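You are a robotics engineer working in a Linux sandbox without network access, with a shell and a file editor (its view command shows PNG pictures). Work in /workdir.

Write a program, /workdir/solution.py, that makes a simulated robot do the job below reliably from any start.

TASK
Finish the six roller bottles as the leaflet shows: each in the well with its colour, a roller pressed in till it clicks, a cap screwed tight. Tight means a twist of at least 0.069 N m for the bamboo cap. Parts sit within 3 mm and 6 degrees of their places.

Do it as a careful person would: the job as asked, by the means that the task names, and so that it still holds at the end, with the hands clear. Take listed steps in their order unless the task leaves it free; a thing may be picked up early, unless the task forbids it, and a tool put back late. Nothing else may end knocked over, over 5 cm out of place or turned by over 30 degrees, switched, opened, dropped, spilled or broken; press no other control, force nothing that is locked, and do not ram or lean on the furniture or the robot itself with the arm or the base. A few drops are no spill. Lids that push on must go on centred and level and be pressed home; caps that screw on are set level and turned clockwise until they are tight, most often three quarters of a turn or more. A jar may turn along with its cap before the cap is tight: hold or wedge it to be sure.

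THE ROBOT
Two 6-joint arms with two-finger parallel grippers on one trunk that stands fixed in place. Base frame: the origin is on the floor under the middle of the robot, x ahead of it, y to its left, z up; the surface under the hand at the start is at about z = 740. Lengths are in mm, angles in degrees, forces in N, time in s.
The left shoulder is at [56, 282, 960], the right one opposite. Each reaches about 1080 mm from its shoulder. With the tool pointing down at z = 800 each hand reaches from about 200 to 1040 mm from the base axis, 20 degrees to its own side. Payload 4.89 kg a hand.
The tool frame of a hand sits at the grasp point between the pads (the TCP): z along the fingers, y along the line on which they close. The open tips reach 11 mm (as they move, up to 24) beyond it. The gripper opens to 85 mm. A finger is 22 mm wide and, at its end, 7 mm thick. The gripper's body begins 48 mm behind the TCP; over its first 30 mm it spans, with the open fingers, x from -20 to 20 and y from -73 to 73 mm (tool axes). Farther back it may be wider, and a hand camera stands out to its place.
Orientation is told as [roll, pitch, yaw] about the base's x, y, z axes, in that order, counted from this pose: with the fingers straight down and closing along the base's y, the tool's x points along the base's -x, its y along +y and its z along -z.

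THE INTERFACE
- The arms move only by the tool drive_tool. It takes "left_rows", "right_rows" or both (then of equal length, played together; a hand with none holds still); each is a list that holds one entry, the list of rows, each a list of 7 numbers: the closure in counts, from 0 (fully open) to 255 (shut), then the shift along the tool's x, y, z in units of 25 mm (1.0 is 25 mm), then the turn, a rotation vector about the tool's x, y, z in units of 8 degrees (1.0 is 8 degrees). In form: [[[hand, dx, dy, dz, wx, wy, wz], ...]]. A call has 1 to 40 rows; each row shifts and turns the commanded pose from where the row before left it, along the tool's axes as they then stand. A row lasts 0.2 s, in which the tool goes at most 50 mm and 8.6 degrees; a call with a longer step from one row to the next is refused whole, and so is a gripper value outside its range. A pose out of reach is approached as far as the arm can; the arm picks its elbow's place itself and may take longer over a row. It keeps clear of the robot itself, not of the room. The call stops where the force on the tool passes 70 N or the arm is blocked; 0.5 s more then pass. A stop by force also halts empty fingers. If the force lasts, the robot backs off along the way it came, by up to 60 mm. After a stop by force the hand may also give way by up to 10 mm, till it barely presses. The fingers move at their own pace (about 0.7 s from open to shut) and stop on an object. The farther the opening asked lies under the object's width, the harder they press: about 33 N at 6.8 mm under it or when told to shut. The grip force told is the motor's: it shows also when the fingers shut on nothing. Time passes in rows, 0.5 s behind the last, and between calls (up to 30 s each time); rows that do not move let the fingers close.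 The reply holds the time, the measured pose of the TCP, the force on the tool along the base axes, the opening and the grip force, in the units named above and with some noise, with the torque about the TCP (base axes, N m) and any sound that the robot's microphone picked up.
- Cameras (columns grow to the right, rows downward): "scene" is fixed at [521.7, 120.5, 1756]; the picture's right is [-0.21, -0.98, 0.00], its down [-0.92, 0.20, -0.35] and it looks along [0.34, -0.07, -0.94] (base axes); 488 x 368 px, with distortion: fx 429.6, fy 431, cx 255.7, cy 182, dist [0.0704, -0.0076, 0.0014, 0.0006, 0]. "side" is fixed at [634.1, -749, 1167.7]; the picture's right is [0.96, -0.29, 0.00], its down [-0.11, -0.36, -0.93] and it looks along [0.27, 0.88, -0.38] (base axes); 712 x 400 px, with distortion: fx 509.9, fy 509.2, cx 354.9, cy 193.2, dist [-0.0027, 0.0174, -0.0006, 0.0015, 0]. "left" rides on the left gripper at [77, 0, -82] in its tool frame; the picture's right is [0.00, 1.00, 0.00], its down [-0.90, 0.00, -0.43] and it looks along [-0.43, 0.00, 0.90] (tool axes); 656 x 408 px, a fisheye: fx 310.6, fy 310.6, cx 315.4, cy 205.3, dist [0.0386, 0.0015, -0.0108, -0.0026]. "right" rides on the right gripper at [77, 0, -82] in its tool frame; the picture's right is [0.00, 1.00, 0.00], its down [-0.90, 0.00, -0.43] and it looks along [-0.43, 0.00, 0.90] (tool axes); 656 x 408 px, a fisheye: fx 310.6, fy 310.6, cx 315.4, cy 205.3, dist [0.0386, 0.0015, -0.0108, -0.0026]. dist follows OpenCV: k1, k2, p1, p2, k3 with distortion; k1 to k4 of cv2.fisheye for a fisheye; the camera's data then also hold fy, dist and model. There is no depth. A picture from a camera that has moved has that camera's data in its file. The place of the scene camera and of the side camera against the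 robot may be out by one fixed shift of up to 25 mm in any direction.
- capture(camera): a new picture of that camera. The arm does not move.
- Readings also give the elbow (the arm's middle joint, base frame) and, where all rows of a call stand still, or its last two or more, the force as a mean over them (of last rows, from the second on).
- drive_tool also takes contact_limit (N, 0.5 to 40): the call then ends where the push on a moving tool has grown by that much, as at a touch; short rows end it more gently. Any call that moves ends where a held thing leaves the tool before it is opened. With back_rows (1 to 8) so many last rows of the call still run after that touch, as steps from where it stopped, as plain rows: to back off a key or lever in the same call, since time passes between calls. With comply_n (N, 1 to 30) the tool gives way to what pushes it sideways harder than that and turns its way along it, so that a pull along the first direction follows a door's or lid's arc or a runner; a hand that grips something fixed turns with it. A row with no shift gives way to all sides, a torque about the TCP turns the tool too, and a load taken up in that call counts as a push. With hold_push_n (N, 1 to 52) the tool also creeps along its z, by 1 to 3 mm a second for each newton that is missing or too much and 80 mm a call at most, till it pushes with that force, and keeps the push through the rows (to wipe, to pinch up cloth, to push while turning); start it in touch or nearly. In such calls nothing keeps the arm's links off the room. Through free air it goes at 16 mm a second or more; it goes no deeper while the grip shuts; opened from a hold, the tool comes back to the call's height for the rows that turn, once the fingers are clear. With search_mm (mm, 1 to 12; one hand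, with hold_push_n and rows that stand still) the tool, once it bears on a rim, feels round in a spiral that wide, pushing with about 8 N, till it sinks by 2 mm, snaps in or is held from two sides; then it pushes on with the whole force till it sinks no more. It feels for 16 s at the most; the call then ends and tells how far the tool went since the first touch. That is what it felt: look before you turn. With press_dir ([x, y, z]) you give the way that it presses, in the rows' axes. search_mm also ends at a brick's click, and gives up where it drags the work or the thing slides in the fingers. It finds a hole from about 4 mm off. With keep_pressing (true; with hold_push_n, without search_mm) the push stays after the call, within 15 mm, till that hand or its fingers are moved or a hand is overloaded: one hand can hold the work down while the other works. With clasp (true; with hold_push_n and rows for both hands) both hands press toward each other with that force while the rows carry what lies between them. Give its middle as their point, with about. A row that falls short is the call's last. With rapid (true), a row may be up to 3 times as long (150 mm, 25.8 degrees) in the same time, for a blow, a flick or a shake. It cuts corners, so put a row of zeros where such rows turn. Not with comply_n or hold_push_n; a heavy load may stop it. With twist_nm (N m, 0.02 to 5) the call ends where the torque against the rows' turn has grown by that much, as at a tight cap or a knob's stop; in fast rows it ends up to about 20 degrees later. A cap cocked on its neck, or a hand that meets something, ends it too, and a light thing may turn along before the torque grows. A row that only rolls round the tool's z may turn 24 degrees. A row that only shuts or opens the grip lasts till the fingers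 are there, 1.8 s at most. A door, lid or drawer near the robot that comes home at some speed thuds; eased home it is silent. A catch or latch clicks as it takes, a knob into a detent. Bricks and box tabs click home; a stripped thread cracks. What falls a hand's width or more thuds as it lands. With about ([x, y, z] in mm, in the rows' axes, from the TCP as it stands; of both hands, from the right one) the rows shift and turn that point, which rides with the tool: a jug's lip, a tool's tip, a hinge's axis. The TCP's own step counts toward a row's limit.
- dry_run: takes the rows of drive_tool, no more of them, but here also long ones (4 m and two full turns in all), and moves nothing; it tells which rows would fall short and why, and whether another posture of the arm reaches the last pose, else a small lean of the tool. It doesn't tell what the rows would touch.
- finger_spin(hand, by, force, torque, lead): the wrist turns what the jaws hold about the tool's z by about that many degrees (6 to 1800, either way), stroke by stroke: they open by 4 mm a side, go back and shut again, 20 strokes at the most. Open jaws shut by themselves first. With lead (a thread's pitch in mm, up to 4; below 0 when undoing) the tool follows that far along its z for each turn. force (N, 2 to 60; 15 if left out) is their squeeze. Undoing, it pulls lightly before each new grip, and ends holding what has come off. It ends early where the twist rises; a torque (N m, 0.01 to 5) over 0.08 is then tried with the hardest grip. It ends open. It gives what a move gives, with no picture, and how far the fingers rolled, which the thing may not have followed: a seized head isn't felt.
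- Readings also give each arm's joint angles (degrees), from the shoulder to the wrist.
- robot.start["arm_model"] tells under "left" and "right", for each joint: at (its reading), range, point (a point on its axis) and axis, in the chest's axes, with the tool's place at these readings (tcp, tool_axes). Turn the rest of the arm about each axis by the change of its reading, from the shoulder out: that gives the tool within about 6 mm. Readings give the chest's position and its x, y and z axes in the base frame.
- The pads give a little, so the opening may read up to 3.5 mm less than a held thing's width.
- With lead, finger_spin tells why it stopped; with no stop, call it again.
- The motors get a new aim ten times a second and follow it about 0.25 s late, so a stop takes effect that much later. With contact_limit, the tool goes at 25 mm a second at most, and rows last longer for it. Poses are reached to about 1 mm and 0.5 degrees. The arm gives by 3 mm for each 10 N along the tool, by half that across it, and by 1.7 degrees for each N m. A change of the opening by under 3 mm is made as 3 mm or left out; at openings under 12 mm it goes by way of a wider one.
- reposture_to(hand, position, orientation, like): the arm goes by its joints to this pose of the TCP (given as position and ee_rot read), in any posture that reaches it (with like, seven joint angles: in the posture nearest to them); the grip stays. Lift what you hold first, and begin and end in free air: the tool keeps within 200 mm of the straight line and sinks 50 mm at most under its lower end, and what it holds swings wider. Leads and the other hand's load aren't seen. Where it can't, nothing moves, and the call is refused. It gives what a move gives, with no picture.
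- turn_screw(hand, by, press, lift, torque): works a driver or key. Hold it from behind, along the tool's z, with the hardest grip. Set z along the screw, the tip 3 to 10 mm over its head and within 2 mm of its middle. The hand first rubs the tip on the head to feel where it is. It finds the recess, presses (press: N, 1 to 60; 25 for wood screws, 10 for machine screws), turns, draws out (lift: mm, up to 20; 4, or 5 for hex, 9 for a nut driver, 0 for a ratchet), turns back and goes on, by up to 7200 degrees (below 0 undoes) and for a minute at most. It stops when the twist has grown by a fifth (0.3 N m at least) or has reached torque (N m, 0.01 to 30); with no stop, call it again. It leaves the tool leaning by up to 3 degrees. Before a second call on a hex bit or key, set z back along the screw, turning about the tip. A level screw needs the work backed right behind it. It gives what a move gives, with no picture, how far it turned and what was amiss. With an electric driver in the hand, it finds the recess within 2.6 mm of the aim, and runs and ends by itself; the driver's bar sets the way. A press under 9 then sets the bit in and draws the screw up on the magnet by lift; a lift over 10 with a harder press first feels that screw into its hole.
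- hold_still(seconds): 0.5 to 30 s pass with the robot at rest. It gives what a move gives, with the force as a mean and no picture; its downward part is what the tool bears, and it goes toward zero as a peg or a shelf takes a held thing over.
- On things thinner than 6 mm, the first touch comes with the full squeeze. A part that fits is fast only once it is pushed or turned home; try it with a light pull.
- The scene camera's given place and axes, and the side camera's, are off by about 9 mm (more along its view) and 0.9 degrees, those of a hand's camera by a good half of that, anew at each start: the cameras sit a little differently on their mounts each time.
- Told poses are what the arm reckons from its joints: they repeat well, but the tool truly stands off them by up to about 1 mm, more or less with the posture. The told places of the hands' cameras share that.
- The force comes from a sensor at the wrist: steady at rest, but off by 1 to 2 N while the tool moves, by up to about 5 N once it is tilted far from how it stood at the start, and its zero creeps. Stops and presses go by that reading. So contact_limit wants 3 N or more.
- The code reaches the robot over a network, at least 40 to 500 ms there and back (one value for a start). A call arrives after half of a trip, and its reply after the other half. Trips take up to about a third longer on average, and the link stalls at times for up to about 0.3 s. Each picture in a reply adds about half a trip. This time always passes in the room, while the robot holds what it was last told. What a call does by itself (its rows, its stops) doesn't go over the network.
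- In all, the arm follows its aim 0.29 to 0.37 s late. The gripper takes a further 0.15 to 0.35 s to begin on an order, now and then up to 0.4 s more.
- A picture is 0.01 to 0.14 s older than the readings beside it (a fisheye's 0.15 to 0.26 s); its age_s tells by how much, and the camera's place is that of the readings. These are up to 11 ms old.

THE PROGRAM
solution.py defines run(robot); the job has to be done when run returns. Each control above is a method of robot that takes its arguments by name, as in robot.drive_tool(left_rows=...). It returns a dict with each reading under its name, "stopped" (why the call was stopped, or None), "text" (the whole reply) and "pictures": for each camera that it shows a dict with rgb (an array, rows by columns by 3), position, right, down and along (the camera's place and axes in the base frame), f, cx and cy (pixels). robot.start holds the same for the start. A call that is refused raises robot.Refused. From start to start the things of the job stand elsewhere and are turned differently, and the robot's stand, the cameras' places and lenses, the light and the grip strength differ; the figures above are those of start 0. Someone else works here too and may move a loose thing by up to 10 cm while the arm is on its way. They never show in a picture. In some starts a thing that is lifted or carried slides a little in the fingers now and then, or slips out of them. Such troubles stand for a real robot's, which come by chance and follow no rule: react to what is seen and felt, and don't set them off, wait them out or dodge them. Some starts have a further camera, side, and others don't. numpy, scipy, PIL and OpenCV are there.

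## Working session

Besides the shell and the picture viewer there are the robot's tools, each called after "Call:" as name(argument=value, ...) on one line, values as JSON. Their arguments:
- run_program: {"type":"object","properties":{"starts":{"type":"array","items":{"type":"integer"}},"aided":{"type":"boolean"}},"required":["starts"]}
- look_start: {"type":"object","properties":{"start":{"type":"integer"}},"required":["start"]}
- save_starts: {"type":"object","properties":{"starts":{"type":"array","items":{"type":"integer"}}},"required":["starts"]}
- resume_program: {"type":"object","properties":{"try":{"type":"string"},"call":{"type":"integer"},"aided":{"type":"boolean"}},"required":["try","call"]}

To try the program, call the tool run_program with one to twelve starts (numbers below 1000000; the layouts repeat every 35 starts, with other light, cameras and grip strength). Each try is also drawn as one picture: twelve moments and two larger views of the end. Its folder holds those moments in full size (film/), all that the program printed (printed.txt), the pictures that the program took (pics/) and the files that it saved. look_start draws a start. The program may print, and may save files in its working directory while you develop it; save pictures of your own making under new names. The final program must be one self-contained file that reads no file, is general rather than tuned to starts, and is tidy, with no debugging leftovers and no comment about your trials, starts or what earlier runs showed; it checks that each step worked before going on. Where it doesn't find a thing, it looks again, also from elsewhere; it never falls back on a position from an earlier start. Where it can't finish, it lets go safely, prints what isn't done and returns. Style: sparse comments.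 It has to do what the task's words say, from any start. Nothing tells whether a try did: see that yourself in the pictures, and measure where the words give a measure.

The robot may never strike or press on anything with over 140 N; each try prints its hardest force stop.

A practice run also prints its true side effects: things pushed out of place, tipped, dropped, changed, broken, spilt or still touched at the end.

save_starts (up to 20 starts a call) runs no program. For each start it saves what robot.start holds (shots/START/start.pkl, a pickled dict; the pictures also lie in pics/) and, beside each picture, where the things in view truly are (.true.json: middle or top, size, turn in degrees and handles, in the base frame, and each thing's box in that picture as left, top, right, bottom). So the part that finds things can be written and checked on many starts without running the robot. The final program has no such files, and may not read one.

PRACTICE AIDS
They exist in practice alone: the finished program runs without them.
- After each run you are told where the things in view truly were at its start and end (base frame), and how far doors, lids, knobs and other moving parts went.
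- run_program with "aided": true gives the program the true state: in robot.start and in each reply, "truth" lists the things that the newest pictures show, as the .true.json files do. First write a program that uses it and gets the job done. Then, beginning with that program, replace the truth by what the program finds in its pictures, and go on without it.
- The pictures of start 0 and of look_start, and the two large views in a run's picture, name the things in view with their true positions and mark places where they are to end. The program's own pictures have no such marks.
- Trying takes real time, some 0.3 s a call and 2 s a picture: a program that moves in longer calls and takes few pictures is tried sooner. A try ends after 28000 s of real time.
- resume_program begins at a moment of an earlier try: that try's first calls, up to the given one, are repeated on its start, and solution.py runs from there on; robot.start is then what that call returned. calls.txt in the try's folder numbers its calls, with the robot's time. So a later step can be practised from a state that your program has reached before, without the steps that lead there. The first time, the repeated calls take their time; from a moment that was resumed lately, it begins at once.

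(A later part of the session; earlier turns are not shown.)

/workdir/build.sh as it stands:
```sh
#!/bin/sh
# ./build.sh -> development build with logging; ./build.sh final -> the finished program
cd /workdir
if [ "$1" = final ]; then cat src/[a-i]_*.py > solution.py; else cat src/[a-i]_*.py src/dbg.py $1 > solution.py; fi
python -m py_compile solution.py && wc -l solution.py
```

```bash
cd /workdir && cat src/i_job.py src/dbg.py
```

```text
# ---------------------------------------------------------------- the job

class Job:
    def __init__(self, robot):
        readings = dict(robot.start)
        self.left, self.right = self.arms = [Arm(robot, name, readings) for name in ("left", "right")]
        self.arm = self.right
        self.scene = Scene()
        self.home = None
        self.order = list(BOTTLES)
        self.done = set()
        self.failures = []

    # ---- moving

    def travel(self, p, R, **pace):
        self.arm.go(*route(self.scene.relief(), self.arm, p, R), **pace)

    def above(self, p, R, least=0):
        """The place over p at which the hand and its load clear everything."""
        room = gaps(self.scene.relief(), self.arm, p[None], R[None], self.arm.points())[0, 3]
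        p = p + UP * np.clip(22 - room, least, 130)
        for _ in range(10):
            if self.arm.links.solve(p, R)[0] < 4:
                p = p - 3 * unit((p - self.arm.links.base) * [1, 1, 0])
        return p

    def rise(self, least=0):
        p, R = self.arm.aim
        self.arm.go((self.above(p, R, least), R), step=20)

    def park(self):
        self.arm.opening = OPEN
        self.travel(np.array([480.0, 450 * self.arm.side, 1050]), TOOL_DOWN, step=70)

    def use(self, arm):
        if arm is not self.arm:
            self.park()
            self.arm = arm

    def nearer(self, point):
        return min(self.arms, key=lambda arm: norm(point - arm.links.base) - 100 * (arm is self.arm))

    # ---- looking

    def look(self, target, direction=UP, distance=300, roll=None, past=None):
        if self.arm.held is None:
            self.arm.opening = OPEN
        pose = viewpoint(self.scene.relief(past), self.arm, np.asarray(target, float), direction, distance, roll)
        self.travel(*pose, step=70)
        return self.arm.picture()

    def overview(self):
        """Finds the trays, the leaflet and the block from high up."""
        self.use(self.left)
        views = []
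        for y, yaw in ((330, 0), (120, -15), (-80, -25)):
            self.travel(np.array([730, y, 1080]) + RNG.uniform(-25, 25, 3), tool_axes(0, -5, yaw), step=70)
            views.append(self.arm.picture())
        self.scene.set_fixtures({LEFT_TRAY: LEFT_TRAY.find(views[:2]), LEAFLET: LEAFLET.find(views),
                                 RIGHT_TRAY: RIGHT_TRAY.find(views[1:])})
        self.scene.block = find_block(views)

    def calibrate(self, arm):
        self.use(arm)
        self.locate_block()
        block = self.scene.block
        middle = at_height(block.origin, BLOCK_TOP)
        back = unit((arm.links.base - middle) * [1, 1, 0])
        aside = np.cross(UP, back)
        views = [self.look(middle, UP + lean, distance, roll) for lean, distance, roll in (
            (0.5 * aside, 250, -100), (0.8 * back, 250, 0), (-0.5 * aside, 250, 70), (0 * UP, 320, 150))]
        self.scene.block = calibrate(arm, views, block)
        if not any(self.scene.seated):
            self.order = dot_colours(views, self.scene.block)

    def locate_block(self):
        for distance in (240, 380, 240):
            known = self.scene.block
            view = self.look(at_height(known.origin, BLOCK_TOP), UP - 0.3 * known.axes[:, 1], distance)
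            block = track_block(view, known)
            if block is None:
                with suppress(Setback):
                    self.scene.block = find_block([view], known.origin, (170, 170))
            elif distance < 300:
                self.scene.block = block
                return
        raise Setback("the block was not found")

    def survey(self, arm):
        """Lists the loose parts on that arm's side of the table."""
        self.use(arm)
        tray_kind = LEFT_TRAY if arm is self.left else RIGHT_TRAY
        middle = at_height(self.scene.fixtures[tray_kind].origin, TABLE)
        offsets = np.array([(-190, -200), (-20, -170), (130, -90), (150, 110), (0, 0), (-30, 150), (-170, 20)])
        views = [self.look(middle + at_height(offset * [1, arm.side] + RNG.uniform(-20, 20, 2), 0), UP - [0.12, 0, 0], 280)
                 for offset in offsets]
        self.scene.set_fixtures({kind: kind.find(views, self.scene.fixtures[kind]) for kind in (tray_kind, LEAFLET)})
        self.scene.refresh(views, middle - [30, 50 * arm.side, 0], (330, 360))

    def inspect(self, part):
        """Measures a part from close by, and follows it if it has been moved."""
        kind, spot, views = part.kind, part.centre, []
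        distance = 240 if kind in BOTTLES else 175
        self.use(self.nearer(spot))
        for attempt in range(4):
            back = unit((self.arm.links.base - spot) * [1, 1, 0])
            lean = unit(part.axis * [1, 1, 0] + 0.05 * back)
            lean = np.cross(UP, lean) if kind is not CAP else lean
            lean = lean * np.sign(lean @ back + 1e-6) * (-1) ** attempt * (0.4 if kind is ROLLER else 0.75)
            views = views[:1] + [self.look(spot, UP + slant, distance, past=part) for slant in (lean, -0.2 * lean)]
            if part in self.scene.parts:
                self.scene.parts.remove(part)
            self.scene.refresh(views, spot, 125)
            found = [other for other in self.scene.loose(kind) if norm(other.centre - spot) < 130]
            if not found:
                break
            part = min(found, key=lambda other: norm(other.centre - spot))
            if norm(part.centre - spot) > 25 or min(part.match([view], 1.5) for view in views) < 0.3 * part.score:
                spot, views = part.centre, []
            elif part.lead > 0.08 * part.score or attempt > 1:
                return part
        raise Setback(f"the {kind.name} is not where it was seen")

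    def check_held(self, view):
        """Measures how the part sits between the fingers."""
        held = self.arm.held
        self.arm.check_grip()
        start = np.array([held.centre[0], held.centre[2], azimuth(held.axis[[0, 2]])])
        p, R = view.tool

        def in_tool(q):
            return np.insert(q[:, :2], 1, 0, axis=1), heading(q[:, 2])[:, [0, 2, 1]]

        def merit(q):
            centre, axis = in_tool(q)
            doubt = np.log1p(np.sum(((q - start) / [1.5, 1.5, 3]) ** 2, 1))
            return held.kind.score([view], np.hstack([p + centre @ R.T, axis @ R.T]), 1.2) - 0.012 * doubt

        best, _ = climb(merit, start + RNG.normal(size=(12, 3)) * np.linspace(0, 1, 12)[:, None] * [5, 5, 15], [2, 2, 6])
        self.arm.held = Part(held.kind, *(value[0] for value in in_tool(best)))

    # ---- taking and leaving parts

    def choose(self, kind):
        first = self.left if kind in BOTTLES else self.right
        for arm in (None, first, self.arms[first is self.left]):
            if arm:
                self.survey(arm)
            if self.scene.loose(kind):
                return min(self.scene.loose(kind), key=lambda part: part.centre[0] + 400 * len(self.failed_at(part)))
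        raise Setback(f"no {kind.name} was found")

    def failed_at(self, part):
        return [R for centre, R in self.failures if norm(centre - part.centre) < 8]

    def best_grasp(self, part, *ignored):
        relief, grasps = self.scene.relief(part, *ignored), []
        for arm, by_ends in product(sorted(self.arms, key=lambda arm: arm is not self.arm), (False, True)):
            if not (by_ends and abs(part.axis[2]) > 0.5):
                grasps.append(plan_grasp(relief, arm, part, by_ends, self.failed_at(part)))
                if grasps[-1].merit > 5.5:
                    break
        return max(grasps, key=lambda grasp: grasp.merit)

    def fetch(self, kind):
        """Ends with a part of this kind in the hand, held so that it can be mounted."""
        part = self.choose(kind)
        for _ in range(5):
            part = wanted = self.inspect(part)
            grasp = self.best_grasp(part)
            if grasp.merit < 3:
                for other in [other for other in self.scene.parts if 0 < norm(other.centre - part.centre) < 75]:
                    if self.best_grasp(part, other).merit > grasp.merit + 1.5 and self.best_grasp(other).merit > 3:
                        part = self.inspect(other)
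                        grasp = self.best_grasp(part)
                        break
            self.pick(part, grasp)
            if grasp.direct and part is wanted:
                return
            moved = self.set_down()
            part = moved if part is wanted else wanted
        raise Setback(f"the {kind.name} could not be taken the right way round")

    def pick(self, part, grasp):
        self.failures.append((part.centre, grasp.R))
        if grasp.merit < -3:
            raise Setback(f"there is no room to take the {part.kind.name}")
        self.use(grasp.arm)
        arm, p, R = grasp.arm, grasp.p, grasp.R
        arm.opening = grasp.opening
        self.travel(self.above(p, R, 30), R)
        room = gaps(self.scene.relief(), arm, p[None], R[None], arm.points())[0, 2]
        arm.go((p + UP * np.clip(6 - room, 12, 60), R), step=25, settle=1)
        short = arm.lower(p - UP * np.clip(2 - grasp.bite, 0, 1.5))
        if short > max(grasp.bite, 2.5):
            raise Setback(f"the fingers met something beside the {part.kind.name}")
        p, R = arm.pose()
        axis = part.axis @ R
        by_ends = abs(axis[1]) > 0.7
        arm.grip(0)
        self.scene.parts.remove(part)
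        arm.held = Part(part.kind, (part.centre - p) @ R * [1, 0, 1], axis * ([0, 1, 0] if by_ends else [1, 0, 1]))
        arm.last_seen = part
        arm.check_grip()
        self.rise(30)
        arm.check_grip()

    def set_down(self):
        """Lays the held part on free table, or stands it there if it is held from above."""
        arm, held, relief = self.arm, self.arm.held, self.scene.relief()
        rise = 0 if abs(held.axis[2]) < 0.87 else -90 * np.sign(held.axis[2])
        place = spare_spot(relief, arm) + UP * (held.kind.half if rise else held.kind.radius)
        p, R = plan_release(relief, arm, held, place, rise)
        self.travel(self.above(p, R), R)
        arm.check_grip()
        arm.go((p + 9 * UP, R), step=25, settle=1)
        arm.lower(p - UP)
        p, R = arm.pose()
        part = Part(held.kind, p + R @ held.centre, R @ held.axis, 0.2)
        arm.release()
        self.scene.parts.append(part)
        self.rise(20)
        return part

    # ---- the steps of the leaflet

    def mount(self, well, kind):
        """Sets a bottle into its well, or a roller or a cap loosely onto its bottle."""
        self.fetch(kind)
        arm, scene = self.arm, self.scene
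        entry, rest = kind.entry
        arm.sounds = ""
        for attempt in range(3):
            p, R = plan_release(scene.relief(well), arm, arm.held, scene.seat(well, kind).centre, 90)
            self.travel(self.above(p, R, entry + 25), R)
            view = arm.picture()
            self.check_held(view)
            block = track_block(view, scene.block)
            if block is None:
                self.locate_block()
            else:
                scene.block = block
            yaw = azimuth(R[:, 1]) - 90
            p, R = plan_release(scene.relief(well), arm, arm.held, scene.seat(well, kind).centre, 90, [yaw])
            if angle(R @ arm.held.axis, UP) > 3:
                raise Setback(f"the {kind.name} has turned in the fingers")
            if block is None:
                self.travel(self.above(p, R, entry + 25), R)
            arm.go((p + UP * (entry + 6), R), step=25)
            arm.lower(p + UP * (rest - 3))
            if arm.pose()[0][2] - p[2] > rest + 3.5:
                arm.push(8, search_mm=4)
            arm.check_grip()
            if arm.pose()[0][2] - p[2] < rest + 3.5:
                arm.last_seen = scene.seat(well, kind)
                arm.release()
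                scene.seated[well].append(kind)
                self.rise(20)
                return
            self.rise(entry)
        raise Setback(f"the {kind.name} did not go in")

    def missing(self, well, why):
        kind = self.scene.seated[well].pop()
        self.arm.lost = self.scene.seat(well, kind)
        raise Setback(f"the {kind.name} {why}")

    def seat_bottle(self, well):
        if not self.scene.seated[well]:
            self.mount(well, self.order[well])
        bottle = self.scene.seat(well, self.order[well])
        view = self.look(bottle.centre, UP - 0.6 * self.scene.block.axes[:, 1], 230)
        if bottle.fill(view) < 0.5:
            self.missing(well, "does not stand in its well")

    def over_well(self, well, opening, roll):
        """Brings the hand over a well, pointing down; gives the place for the finger tips at the table."""
        arm = self.arm
        arm.opening = opening
        p = at_height(self.scene.block.world(WELLS[well]), TABLE + tip(opening))
        R = arm.links.axes(p, [0, 0, roll])
        self.travel(p + UP * 118, R)
        return p, R

    def press_roller(self, well):
        if ROLLER not in self.scene.seated[well]:
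            self.mount(well, ROLLER)
        else:
            self.locate_block()
        arm = self.arm
        p, R = self.over_well(well, 0, 0)
        ball = p + UP * 84.3
        arm.go((ball + 9 * UP, R), step=25, settle=1)
        height = arm.lower(ball - 5 * UP) - 5
        if height < -3.5:
            self.missing(well, "is not on its bottle")
        if height > 6:
            raise Setback("the roller stands too high")
        for force in (28, 50):
            if "snap" not in arm.sounds:
                arm.push(force)
        self.rise(20)

    def screw_cap(self, well):
        if CAP not in self.scene.seated[well]:
            self.mount(well, CAP)
        else:
            self.locate_block()
        arm = self.arm
        p, R = self.over_well(well, 31, -156)
        p = p + UP * 84
        arm.lower(p)
        for stroke in range(6):
            if abs(arm.grip(0) - 20.3) > 2:
                self.missing(well, "is not on its bottle")
            twist = arm.screw(13, 24, twist_nm=0.08)
            if twist > 0.06:
                twist = arm.screw(4, 6, base=True)
            arm.unload()
            arm.grip(27)
            if twist > 0.1:
                self.rise(25)
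                return
            arm.go((p - UP * min(2 * stroke + 2, 4), R), swing=24)
        raise Setback("the cap did not get tight")

    def take_block(self, frames, stations, relief):
        merit, arm, poses = max((plan_block_grasp(relief, arm, frames, stations) for arm in self.arms),
                                key=lambda plan: plan[0] + 0.3 * (plan[1] is self.arm))
        if merit < -2:
            raise Setback("there is no room to take the block")
        self.use(arm)
        p, R = poses[0]
        arm.opening = 72
        self.travel(self.above(p, R), R)
        arm.go((p + 28 * UP, R), step=25, settle=1)
        if arm.lower(p) > 4 or abs(arm.grip(0) - 2 * BLOCK_HALF[1]) > 4:
            raise Setback("the fingers missed the block")
        return poses

    def bring_block(self):
        self.locate_block()
        scene = self.scene
        self.home = self.home or scene.block
        relief = scene.relief(scene.block)
        goal = work_place(relief, scene.block)
        (p0, R0), (p, R) = self.take_block([scene.block, goal], np.arange(-40, 41, 10), relief)
        arm = self.arm
        arm.load = (scene.block.world(slab(0, 0, TABLE - 5, *BLOCK_HALF, 12)) - p0) @ R0
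        try:
            self.rise()
            self.travel(self.above(p, R), R, step=35, swing=12)
            arm.lower(p - UP)
            if arm.width() > 50:
                scene.block = goal
        finally:
            arm.load = None
        arm.grip(76)
        self.rise()
        if scene.block is not goal:
            raise Setback("the block slipped out")

    def return_block(self):
        self.locate_block()
        scene = self.scene
        for _ in range(3):
            if norm(scene.block.origin - self.home.origin) < 25 and abs(wrap(scene.block.yaw - self.home.yaw)) < 12:
                return
            frames = plan_slide(scene.relief(scene.block, *range(6)), scene.block, self.home)
            poses = self.take_block(frames, [-112, -104, -96, 96, 104, 112], scene.relief(scene.block))
            self.arm.follow(poses[1:], step=15, swing=6)
            self.arm.grip(72)
            scene.block = frames[-1]
            self.rise()
            self.locate_block()
        raise Setback("the block is not back in its place")

    # ---- the whole

    def recover(self):
        """Frees the hand after a setback and looks for what may have been dropped."""
        arm = self.arm
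        if arm.held is None:
            arm.grip(min(max(arm.width() + 8, arm.opening), OPEN))
        self.rise(10)
        if arm.held is not None:
            self.set_down()
        if arm.lost is not None:
            lost, arm.lost = arm.lost, None
            for spot in (at_height(arm.aim[0], TABLE), at_height(lost.centre, TABLE)):
                views = [self.look(spot, UP + [lean, 0, 0], 270) for lean in (-0.35, 0.2)]
                self.scene.refresh(views, spot, 170)

    def insist(self, what, step, *args, tries=6):
        for _ in range(tries):
            try:
                step(*args)
                return True
            except Setback as trouble:
                print(f"{what}: {trouble}")
            for _ in range(3):
                with suppress(Setback):
                    self.recover()
                    break
        return False

    def work(self):
        """Does the job and gives a list of what is not done."""
        for step, *args in ((self.overview,), (self.calibrate, self.left), (self.survey, self.left),
                            (self.calibrate, self.right), (self.survey, self.right), (self.bring_block,)):
            if not self.insist("getting ready", step, *args, tries=4):
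                return ["all six bottles"]
        undone, wells = [], list(range(6))
        for name, step, arm in (("seating", self.seat_bottle, self.left), ("roller", self.press_roller, self.right),
                                ("cap", self.screw_cap, None)):
            if arm:
                self.insist("getting ready", self.calibrate, arm, tries=2)
            for well in list(wells):
                what = f"{self.order[well].name}, {name}"
                if not self.insist(what, step, well, tries=8):
                    undone.append(what)
                    wells.remove(well)
        if not self.insist("putting the block back", self.return_block, tries=3):
            undone.append("putting the block back")
        return undone


def run(robot):
    job = Job(robot)
    undone = job.work()
    job.insist("clearing the hand", job.park, tries=3)
    print("Not done: " + "; ".join(undone) if undone else "All six bottles are finished.")


# ---- development logging (not part of the final program)
import pickle as _pk, time as _tm, traceback as _tb, builtins as _bi
_LOG = open('log.txt', 'w', buffering=1); _VF = open('views.pkl', 'wb'); _ST = dict(calls=0, views=0, depth=0, t=0, truth=None)
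def _f(x):
    if isinstance(x, Part): return f"<{x.kind.name} {_f(x.centre)} ax{np.round(x.axis, 2).tolist()} s{x.score:.2f} l{x.lead:.2f}>"
    if isinstance(x, Kind): return x.name
    if isinstance(x, Arm): return x.name
    if isinstance(x, View): return f"v{x.n}"
    if isinstance(x, Frame): return f"F({x.origin[0]:.1f},{x.origin[1]:.1f},{x.yaw:.1f})"
    if isinstance(x, Grasp): return f"G(m{x.merit:.1f} {x.arm.name} {_f(x.p)} {_f(x.R)} o{x.opening:.0f} b{x.bite:.1f} d{int(x.direct)})"
    if isinstance(x, np.ndarray) and x.shape == (3, 3): return 'R' + str(np.round(Rotation.from_matrix(x @ TOOL_DOWN).as_euler('xyz', degrees=True)).astype(int).tolist()).replace(' ', '')
    if isinstance(x, np.ndarray): return str(np.round(x.astype(float), 1).tolist()).replace(' ', '') if x.size < 12 else 'arr'
    if isinstance(x, (list, tuple)): return '[' + ','.join(map(_f, x)) + ']' if len(x) < 25 else 'list'
    if isinstance(x, (float, np.floating)): return f"{x:.2f}"
    return str(x)
def _log(*a): _LOG.write(f"{_ST['calls']:4d} " + ' ' * _ST['depth'] + ' '.join(x if isinstance(x, str) else _f(x) for x in a) + '\n')
def _wrap(owner, name, after=None, enter=True):
    fn = getattr(owner, name) if owner else globals()[name]
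    def w(*a, **k):
        if enter: _log(name, *a[bool(owner):])
        _ST['depth'] += 1
        try: r = fn(*a, **k)
        except Setback as e:
            if not getattr(e, 'seen', 0): e.seen = 1; _log('!!', name, str(e))
            raise
        finally: _ST['depth'] -= 1
        if after: _log(' =' + name, *after(r, *a))
        return r
    setattr(owner, name, w) if owner else globals().__setitem__(name, w)
def _near(c):
    T = [t for t in _ST['truth'] or [] if t['name'] != 'bottle block']
    if not T: return ''
    t = min(T, key=lambda t: norm(c - t['centre'])); return f"TRUE {t['name']} err{_f(c - t['centre'])} tilt{t['tilt']}" if norm(c - t['centre']) < 25 else ''
def _picture(self):
    r = self.robot.capture(camera=self.name); pic = dict(r['pictures'][self.name]); v = View(pic, self)
    _ST['calls'] += 1; v.n = _ST['views']; _ST['views'] += 1; _ST['truth'] = r.get('truth')
    pic['rgb'] = None; sc = _ST['job'].scene
    _pk.dump(dict(call=_ST['calls'], arm=self.name, pose=self.pose(), width=self.width(), pic=pic, truth=r.get('truth'), mount=self.mount,
        held=self.held and (self.held.kind.name, self.held.centre, self.held.axis), block=sc.block and (sc.block.origin, sc.block.yaw),
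        fix={k.name: (f.origin, f.yaw) for k, f in sc.fixtures.items()}, seated=[[k.name for k in s] for s in sc.seated],
        parts=[(p.kind.name, p.centre, p.axis, p.score, p.lead) for p in sc.parts]), _VF); _VF.flush()
    return v
Arm.picture = _picture
_DL = open('drive.txt', 'w', buffering=1)
class _Robot:
    def __init__(s, r): s.r = r
    def __getattr__(s, n): return getattr(s.r, n)
    def drive_tool(s, **k):
        _ST['calls'] += 1; r = s.r.drive_tool(**k); h = 'left' if 'left_rows' in k else 'right'
        _DL.write(f"{_ST['calls']} t{r['time']} {h[0]} n{len(k[h + '_rows'][0])} {[(a, b) for a, b in k.items() if 'rows' not in a and 'dir' not in a]} " + ' '.join(str(np.array(r[f'{h}_{x}']).tolist()).replace(' ', '') for x in ('position', 'ee_rot', 'force', 'wrist_torque', 'grip_width')) + f" {r['stopped'] or ''} {r.get('heard') or ''}\n")
        if r.get('heard'): _log('HEARD', str(r['heard']))
        return r
for _n in ('overview', 'fetch', 'mount', 'seat_bottle', 'press_roller', 'screw_cap', 'bring_block', 'return_block', 'recover'): _wrap(Job, _n)
_wrap(Job, 'calibrate', lambda r, j, a: (j.scene.block, a.mount, [k.name[:2] for k in j.order]))
_wrap(Job, 'survey', lambda r, j, a: (list(j.scene.fixtures.values()), '\n' + '\n'.join('          ' + _f(p) for p in j.scene.parts)))
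_wrap(Job, 'locate_block', lambda r, j: (j.scene.block,), False)
_wrap(Job, 'inspect', lambda r, j, p: (r, f"v{_ST['views'] - 1}", _near(r.centre)))
_wrap(Job, 'pick', lambda r, j, *a: (j.arm.held, j.arm.width()))
_wrap(Job, 'set_down', lambda r, j: (r,), False)
_wrap(Job, 'check_held', lambda r, j, v: (v, j.arm.held, _near(v.tool[0] + v.tool[1] @ j.arm.held.centre)), False)
_wrap(Job, 'take_block', lambda r, j, *a: (j.arm, r[0], r[-1]), False)
_wrap(Arm, 'lower', lambda r, a, p: (p, r), False)
_wrap(Arm, 'push', lambda r, a, f: (f, a.pose()[0]), False)
_wrap(Arm, 'screw', lambda r, a, *x: (r, a.pose()[0], a.links.solve(*a.pose())[1][2]), False)
_wrap(None, 'track_block', lambda r, v, b: (v, r), False)
_init = Job.__init__
def _jinit(self, robot): _init(self, robot); _ST['job'] = self
Job.__init__ = _jinit
_run = run
def run(robot):
    t, c = _tm.time(), _tm.process_time()
    try: _run(_Robot(robot))
    except Exception: _log(_tb.format_exc()); print(_tb.format_exc()[-600:])
    _log(f"real {_tm.time() - t:.0f} cpu {_tm.process_time() - c:.0f}")
```

```bash
cd /workdir && sed -i 's/\[-112, -104, -96, 96, 104, 112\]/[-122, -118, -114, -110, 110, 114, 118, 122]/' src/i_job.py && sed -i 's/options = grid(stations, np.arange(-50, 51, 10), \[0, 180\], \[4, 10\])/options = grid(stations, np.arange(-50, 51, 5), [0, 180], [4, 10])/' src/h_plan.py && ./build.sh && ls runs | tail -5; df -h . | tail -1
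```

```text
1572 solution.py
011_start22
011_start26
011_start29
011_start34
011_start6
/dev/vda        252G  2.0G   80G   3% /
```

Call:
run_program(starts=[0,6,12,27], aided=true)

```text
start 0: the program ran to its end; ended at 3691 s after 2057 calls; force stops 0; side effects: none; picture: runs/012_start0/film.png
truly, at the start (base frame, mm): bottle block middle [855.0, 126.0, 752.0], turned -19.0 degrees; purple roller bottle middle [885.0, 331.0, 780.0], turned 93.0 degrees; blue roller bottle middle [983.0, 301.0, 780.0], turned 77.0 degrees; green roller bottle middle [987.0, 493.0, 780.0], turned -130.0 degrees; yellow roller bottle middle [873.0, 258.0, 772.0], turned -92.0 degrees; orange roller bottle middle [969.0, 409.0, 780.0], turned 159.0 degrees; pink roller bottle middle [924.0, 283.0, 780.0], turned 11.0 degrees; steel roller middle [664.0, -104.0, 747.0], turned -166.0 degrees; bamboo cap middle [864.0, -156.0, 758.0], turned 7.0 degrees; steel roller middle [694.0, -222.0, 747.0], turned 106.0 degrees; bamboo cap middle [812.0, -110.0, 758.0], turned -1.0 degrees; steel roller middle [806.0, -35.0, 747.0], turned 66.0 degrees; bamboo cap middle [937.0, -329.0, 750.0], turned -96.0 degrees; steel roller middle [1070.0, -187.0, 747.0], turned -159.0 degrees; bamboo cap middle [981.0, -243.0, 758.0], turned 114.0 degrees; steel roller middle [872.0, -229.0, 755.0], turned 84.0 degrees
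truly, at the end (base frame, mm): bottle block middle [623.0, 72.0, 752.0], turned -91.0 degrees; purple roller bottle middle [633.0, 172.0, 778.0], turned 91.0 degrees; blue roller bottle middle [632.0, 131.0, 778.0], turned 50.0 degrees; green roller bottle middle [631.0, 92.0, 778.0], turned 16.0 degrees; yellow roller bottle middle [630.0, 53.0, 778.0], turned -10.0 degrees; orange roller bottle middle [629.0, 12.0, 778.0], turned 117.0 degrees; pink roller bottle middle [628.0, -28.0, 778.0], turned -112.0 degrees; steel roller middle [631.0, 92.0, 814.0], turned -144.0 degrees; bamboo cap middle [611.0, -270.0, 750.0], turned 90.0 degrees; steel roller middle [632.0, 131.0, 814.0], turned 79.0 degrees; bamboo cap middle [632.0, 131.0, 815.0], turned -90.0 degrees; steel roller middle [630.0, 53.0, 814.0], turned 38.0 degrees; bamboo cap middle [631.0, 92.0, 815.0], turned 96.0 degrees; steel roller middle [1070.0, -187.0, 747.0], turned -159.0 degrees; bamboo cap middle [981.0, -243.0, 758.0], turned 114.0 degrees; steel roller middle [872.0, -229.0, 755.0], turned 85.0 degrees
m fell short
orange bottle, roller: the left arm fell short
orange bottle, roller: the left arm fell short
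orange bottle, roller: the left arm fell short
orange bottle, roller: the left arm fell short
orange bottle, roller: the left arm fell short
orange bottle, roller: the left arm fell short
pink bottle, roller: the left arm fell short
pink bottle, roller: the left arm fell short
pink bottle, roller: the left arm fell short
pink bottle, roller: the left arm fell short
pink bottle, roller: the left arm fell short
pink bottle, roller: the left arm fell short
pink bottle, roller: the roller is not where it was seen
pink bottle, roller: the roller is not where it was seen
purple bottle, cap: the cap is not where it was seen
purple bottle, cap: the cap is not where it was seen
purple bottle, cap: the cap is not where it was seen
purple bottle, cap: the cap is not in the fingers
purple bottle, cap: the cap is not in the fingers
purple bottle, cap: the cap did not get tight
purple bottle, cap: the cap did not get tight
purple bottle, cap: the cap did not get tight
blue bottle, cap: the cap did not get tight
blue bottle, cap: the cap did not get tight
blue bottle, cap: the cap did not get tight
blue bottle, cap: the cap did not get tight
blue bottle, cap: the cap did not get tight
blue bottle, cap: the cap did not get tight
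blue bottle, cap: the cap did not get tight
blue bottle, cap: the cap did not get tight
green bottle, cap: the cap could not be taken the right way round
green bottle, cap: the cap did not go in
green bottle, cap: the cap did not go in
green bottle, cap: the cap did not get tight
green bottle, cap: the cap did not get tight
green bottle, cap: the cap did not get tight
green bottle, cap: the cap did not get tight
green bottle, cap: the cap did not get tight
yellow bottle, cap: the cap did not get tight
yellow bottle, cap: the cap did not get tight
yellow bottle, cap: the cap did not get tight
yellow bottle, cap: the cap did not get tight
yellow bottle, cap: the cap did not get tight
yellow bottle, cap: the cap did not get tight
yellow bottle, cap: the cap did not get tight
yellow bottle, cap: the cap did not get tight
putting the block back: there is no room to take the block
putting the block back: there is no room to take the block
putting the block back: there is no room to take the block
Not done: orange bottle, roller; pink bottle, roller; purple bottle, cap; blue bottle, cap; green bottle, cap; yellow bottle, cap; putting the block back

start 6: the program ran to its end; ended at 2218 s after 1433 calls; force stops 0; side effects: none; picture: runs/012_start6/film.png
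truly, at the start (base frame, mm): bottle block middle [751.0, 14.0, 752.0], turned -26.0 degrees; purple roller bottle middle [766.0, 424.0, 780.0], turned -21.0 degrees; blue roller bottle middle [934.0, 268.0, 780.0], turned -42.0 degrees; green roller bottle middle [825.0, 463.0, 750.0], turned -3.0 degrees; yellow roller bottle middle [958.0, 388.0, 780.0], turned 80.0 degrees; orange roller bottle middle [846.0, 155.0, 772.0], turned -134.0 degrees; pink roller bottle middle [828.0, 358.0, 780.0], turned -23.0 degrees; steel roller middle [618.0, -227.0, 747.0], turned -116.0 degrees; bamboo cap middle [956.0, -220.0, 755.0], turned -20.0 degrees; steel roller middle [676.0, -390.0, 747.0], turned 44.0 degrees; bamboo cap middle [853.0, -412.0, 750.0], turned -106.0 degrees; steel roller middle [656.0, -356.0, 747.0], turned -159.0 degrees; bamboo cap middle [880.0, -163.0, 758.0], turned -45.0 degrees; steel roller middle [812.0, -376.0, 755.0], turned 120.0 degrees; bamboo cap middle [763.0, -160.0, 758.0], turned 143.0 degrees; steel roller middle [902.0, -369.0, 755.0], turned -108.0 degrees
truly, at the end (base frame, mm): bottle block middle [588.0, 61.0, 752.0], turned -90.0 degrees; purple roller bottle middle [596.0, 161.0, 778.0], turned -30.0 degrees; blue roller bottle middle [595.0, 121.0, 778.0], turned -119.0 degrees; green roller bottle middle [595.0, 80.0, 778.0], turned -34.0 degrees; yellow roller bottle middle [595.0, 41.0, 778.0], turned -3.0 degrees; orange roller bottle middle [595.0, 1.0, 778.0], turned 105.0 degrees; pink roller bottle middle [595.0, -39.0, 778.0], turned -93.0 degrees; steel roller middle [590.0, 280.0, 747.0], turned 89.0 degrees; bamboo cap middle [971.0, -196.0, 750.0], turned 31.0 degrees; steel roller middle [626.0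, -278.0, 747.0], turned -141.0 degrees; bamboo cap middle [853.0, -412.0, 750.0], turned -106.0 degrees; steel roller middle [561.0, -369.0, 747.0], turned 98.0 degrees; bamboo cap middle [885.0, -158.0, 758.0], turned -45.0 degrees; steel roller middle [463.0, -267.0, 747.0], turned -6.0 degrees; bamboo cap middle [767.0, -155.0, 758.0], turned 143.0 degrees; steel roller middle [907.0, -367.0, 755.0], turned -97.0 degrees
e, roller: the left arm fell short
blue bottle, roller: the roller is not in the fingers
blue bottle, roller: the fingers met something beside the roller
blue bottle, roller: the roller is not where it was seen
green bottle, roller: the roller is not where it was seen
green bottle, roller: the fingers met something beside the roller
green bottle, roller: the roller is not where it was seen
green bottle, roller: the roller is not where it was seen
green bottle, roller: the block was not found
green bottle, roller: the right arm fell short
green bottle, roller: the roller is not in the fingers
green bottle, roller: the roller is not in the fingers
yellow bottle, roller: the fingers met something beside the roller
yellow bottle, roller: the roller is not where it was seen
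yellow bottle, roller: the roller could not be taken the right way round
yellow bottle, roller: the fingers met something beside the roller
yellow bottle, roller: the fingers met something beside the roller
yellow bottle, roller: the roller is not in the fingers
yellow bottle, roller: the fingers met something beside the roller
yellow bottle, roller: the fingers met something beside the roller
orange bottle, roller: the fingers met something beside the roller
orange bottle, roller: the fingers met something beside the roller
orange bottle, roller: the fingers met something beside the roller
orange bottle, roller: the fingers met something beside the roller
orange bottle, roller: the fingers met something beside the roller
orange bottle, roller: the roller is not where it was seen
orange bottle, roller: the fingers met something beside the roller
orange bottle, roller: the fingers met something beside the roller
pink bottle, roller: the fingers met something beside the roller
pink bottle, roller: the fingers met something beside the roller
pink bottle, roller: the roller is not in the fingers
pink bottle, roller: the roller is not in the fingers
pink bottle, roller: the roller is not where it was seen
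pink bottle, roller: the roller is not in the fingers
pink bottle, roller: the roller is not where it was seen
pink bottle, roller: the roller is not where it was seen
putting the block back: the block was not found
putting the block back: there is no room to take the block
putting the block back: there is no room to take the block
Not done: purple bottle, roller; blue bottle, roller; green bottle, roller; yellow bottle, roller; orange bottle, roller; pink bottle, roller; putting the block back

start 12: the program ran to its end; ended at 1680 s after 912 calls; force stops 0; side effects: none; picture: runs/012_start12/film.png
truly, at the start (base frame, mm): bottle block middle [823.0, 199.0, 752.0], turned 141.0 degrees; purple roller bottle middle [926.0, 525.0, 772.0], turned 143.0 degrees; blue roller bottle middle [754.0, 486.0, 780.0], turned 164.0 degrees; green roller bottle middle [917.0, 478.0, 750.0], turned 86.0 degrees; yellow roller bottle middle [915.0, 435.0, 750.0], turned -92.0 degrees; orange roller bottle middle [836.0, 380.0, 780.0], turned 150.0 degrees; pink roller bottle middle [773.0, 554.0, 780.0], turned -36.0 degrees; steel roller middle [691.0, -101.0, 755.0], turned 135.0 degrees; bamboo cap middle [737.0, -226.0, 750.0], turned 35.0 degrees; steel roller middle [767.0, 65.0, 747.0], turned 55.0 degrees; bamboo cap middle [981.0, -145.0, 750.0], turned -110.0 degrees; steel roller middle [667.0, -94.0, 747.0], turned 125.0 degrees; bamboo cap middle [835.0, 59.0, 755.0], turned 49.0 degrees; steel roller middle [823.0, -203.0, 747.0], turned -127.0 degrees; bamboo cap middle [915.0, 62.0, 754.0], turned 99.0 degrees; steel roller middle [927.0, -11.0, 755.0], turned 166.0 degrees
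truly, at the end (base frame, mm): bottle block middle [579.0, 109.0, 752.0], turned 88.0 degrees; purple roller bottle middle [568.0, 9.0, 778.0], turned 91.0 degrees; blue roller bottle middle [570.0, 49.0, 778.0], turned 46.0 degrees; green roller bottle middle [572.0, 89.0, 778.0], turned 119.0 degrees; yellow roller bottle middle [575.0, 170.0, 778.0], turned 115.0 degrees; orange roller bottle middle [577.0, 209.0, 778.0], turned -75.0 degrees; pink roller bottle middle [578.0, 251.0, 772.0], turned -101.0 degrees; steel roller middle [691.0, -101.0, 755.0], turned 135.0 degrees; bamboo cap middle [737.0, -226.0, 750.0], turned 35.0 degrees; steel roller middle [767.0, 65.0, 747.0], turned 55.0 degrees; bamboo cap middle [981.0, -145.0, 750.0], turned -110.0 degrees; steel roller middle [667.0, -94.0, 747.0], turned 125.0 degrees; bamboo cap middle [835.0, 59.0, 755.0], turned 49.0 degrees; steel roller middle [823.0, -203.0, 747.0], turned -127.0 degrees; bamboo cap middle [915.0, 62.0, 754.0], turned 99.0 degrees; steel roller middle [927.0, -11.0, 755.0], turned 166.0 degrees
m fell short
purple bottle, roller: the left arm fell short
purple bottle, roller: the left arm fell short
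purple bottle, roller: the left arm fell short
purple bottle, roller: the left arm fell short
purple bottle, roller: the roller is not where it was seen
blue bottle, roller: the right arm fell short
blue bottle, roller: the roller is not where it was seen
blue bottle, roller: the roller is not where it was seen
blue bottle, roller: the right arm fell short
blue bottle, roller: the right arm fell short
blue bottle, roller: the right arm fell short
blue bottle, roller: the right arm fell short
blue bottle, roller: the right arm fell short
yellow bottle, roller: the right arm fell short
yellow bottle, roller: the roller is not where it was seen
yellow bottle, roller: the left arm fell short
yellow bottle, roller: the left arm fell short
yellow bottle, roller: the left arm fell short
yellow bottle, roller: the left arm fell short
yellow bottle, roller: the roller is not in the fingers
yellow bottle, roller: the roller is not where it was seen
orange bottle, roller: the right arm fell short
orange bottle, roller: the right arm fell short
orange bottle, roller: the right arm fell short
orange bottle, roller: the right arm fell short
orange bottle, roller: the right arm fell short
orange bottle, roller: the roller is not in the fingers
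orange bottle, roller: the roller is not where it was seen
orange bottle, roller: the roller is not where it was seen
pink bottle, roller: the left arm fell short
pink bottle, roller: a move was refused: row 4 steps farther than a row can; nothing moved
pink bottle, roller: a move was refused: row 6 steps farther than a row can; nothing moved
pink bottle, roller: a move was refused: row 6 steps farther than a row can; nothing moved
pink bottle, roller: a move was refused: row 7 steps farther than a row can; nothing moved
pink bottle, roller: a move was refused: row 5 steps farther than a row can; nothing moved
pink bottle, roller: a move was refused: row 5 steps farther than a row can; nothing moved
pink bottle, roller: a move was refused: row 4 steps farther than a row can; nothing moved
putting the block back: there is no room to take the block
putting the block back: there is no room to take the block
putting the block back: there is no room to take the block
Not done: green bottle, seating; purple bottle, roller; blue bottle, roller; yellow bottle, roller; orange bottle, roller; pink bottle, roller; putting the block back

start 27: the program ran to its end; ended at 61 s after 40 calls; force stops 0; side effects: none; picture: runs/012_start27/film.png
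truly, at the start (base frame, mm): bottle block middle [732.0, 158.0, 752.0], turned 152.0 degrees; purple roller bottle middle [933.0, 442.0, 780.0], turned -159.0 degrees; blue roller bottle middle [889.0, 380.0, 780.0], turned 125.0 degrees; green roller bottle middle [898.0, 520.0, 772.0], turned 126.0 degrees; yellow roller bottle middle [900.0, 208.0, 750.0], turned -152.0 degrees; orange roller bottle middle [975.0, 361.0, 772.0], turned 62.0 degrees; pink roller bottle middle [890.0, 312.0, 780.0], turned -19.0 degrees; steel roller middle [693.0, -161.0, 755.0], turned 11.0 degrees; bamboo cap middle [802.0, -231.0, 758.0], turned -2.0 degrees; steel roller middle [743.0, -220.0, 755.0], turned 171.0 degrees; bamboo cap middle [856.0, -81.0, 758.0], turned -121.0 degrees; steel roller middle [673.0, -202.0, 747.0], turned 138.0 degrees; bamboo cap middle [865.0, -58.0, 758.0], turned -134.0 degrees; steel roller middle [899.0, -216.0, 755.0], turned 35.0 degrees; bamboo cap middle [752.0, -145.0, 763.0], turned 106.0 degrees; steel roller middle [817.0, -275.0, 755.0], turned 39.0 degrees
truly, at the end (base frame, mm): bottle block middle [732.0, 158.0, 752.0], turned 152.0 degrees; purple roller bottle middle [933.0, 442.0, 780.0], turned -159.0 degrees; blue roller bottle middle [889.0, 380.0, 780.0], turned 125.0 degrees; green roller bottle middle [898.0, 520.0, 772.0], turned 126.0 degrees; yellow roller bottle middle [900.0, 208.0, 750.0], turned -152.0 degrees; orange roller bottle middle [975.0, 361.0, 772.0], turned 62.0 degrees; pink roller bottle middle [890.0, 312.0, 780.0], turned -19.0 degrees; steel roller middle [693.0, -161.0, 755.0], turned 11.0 degrees; bamboo cap middle [802.0, -231.0, 758.0], turned -2.0 degrees; steel roller middle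 [743.0, -220.0, 755.0], turned 171.0 degrees; bamboo cap middle [856.0, -81.0, 758.0], turned -121.0 degrees; steel roller middle [673.0, -202.0, 747.0], turned 138.0 degrees; bamboo cap middle [865.0, -58.0, 758.0], turned -134.0 degrees; steel roller middle [899.0, -216.0, 755.0], turned 35.0 degrees; bamboo cap middle [752.0, -145.0, 763.0], turned 106.0 degrees; steel roller middle [817.0, -275.0, 755.0], turned 39.0 degrees
getting ready: the block was not found
getting ready: the block was not found
getting ready: the block was not found
getting ready: the block was not found
Not done: all six bottles
```

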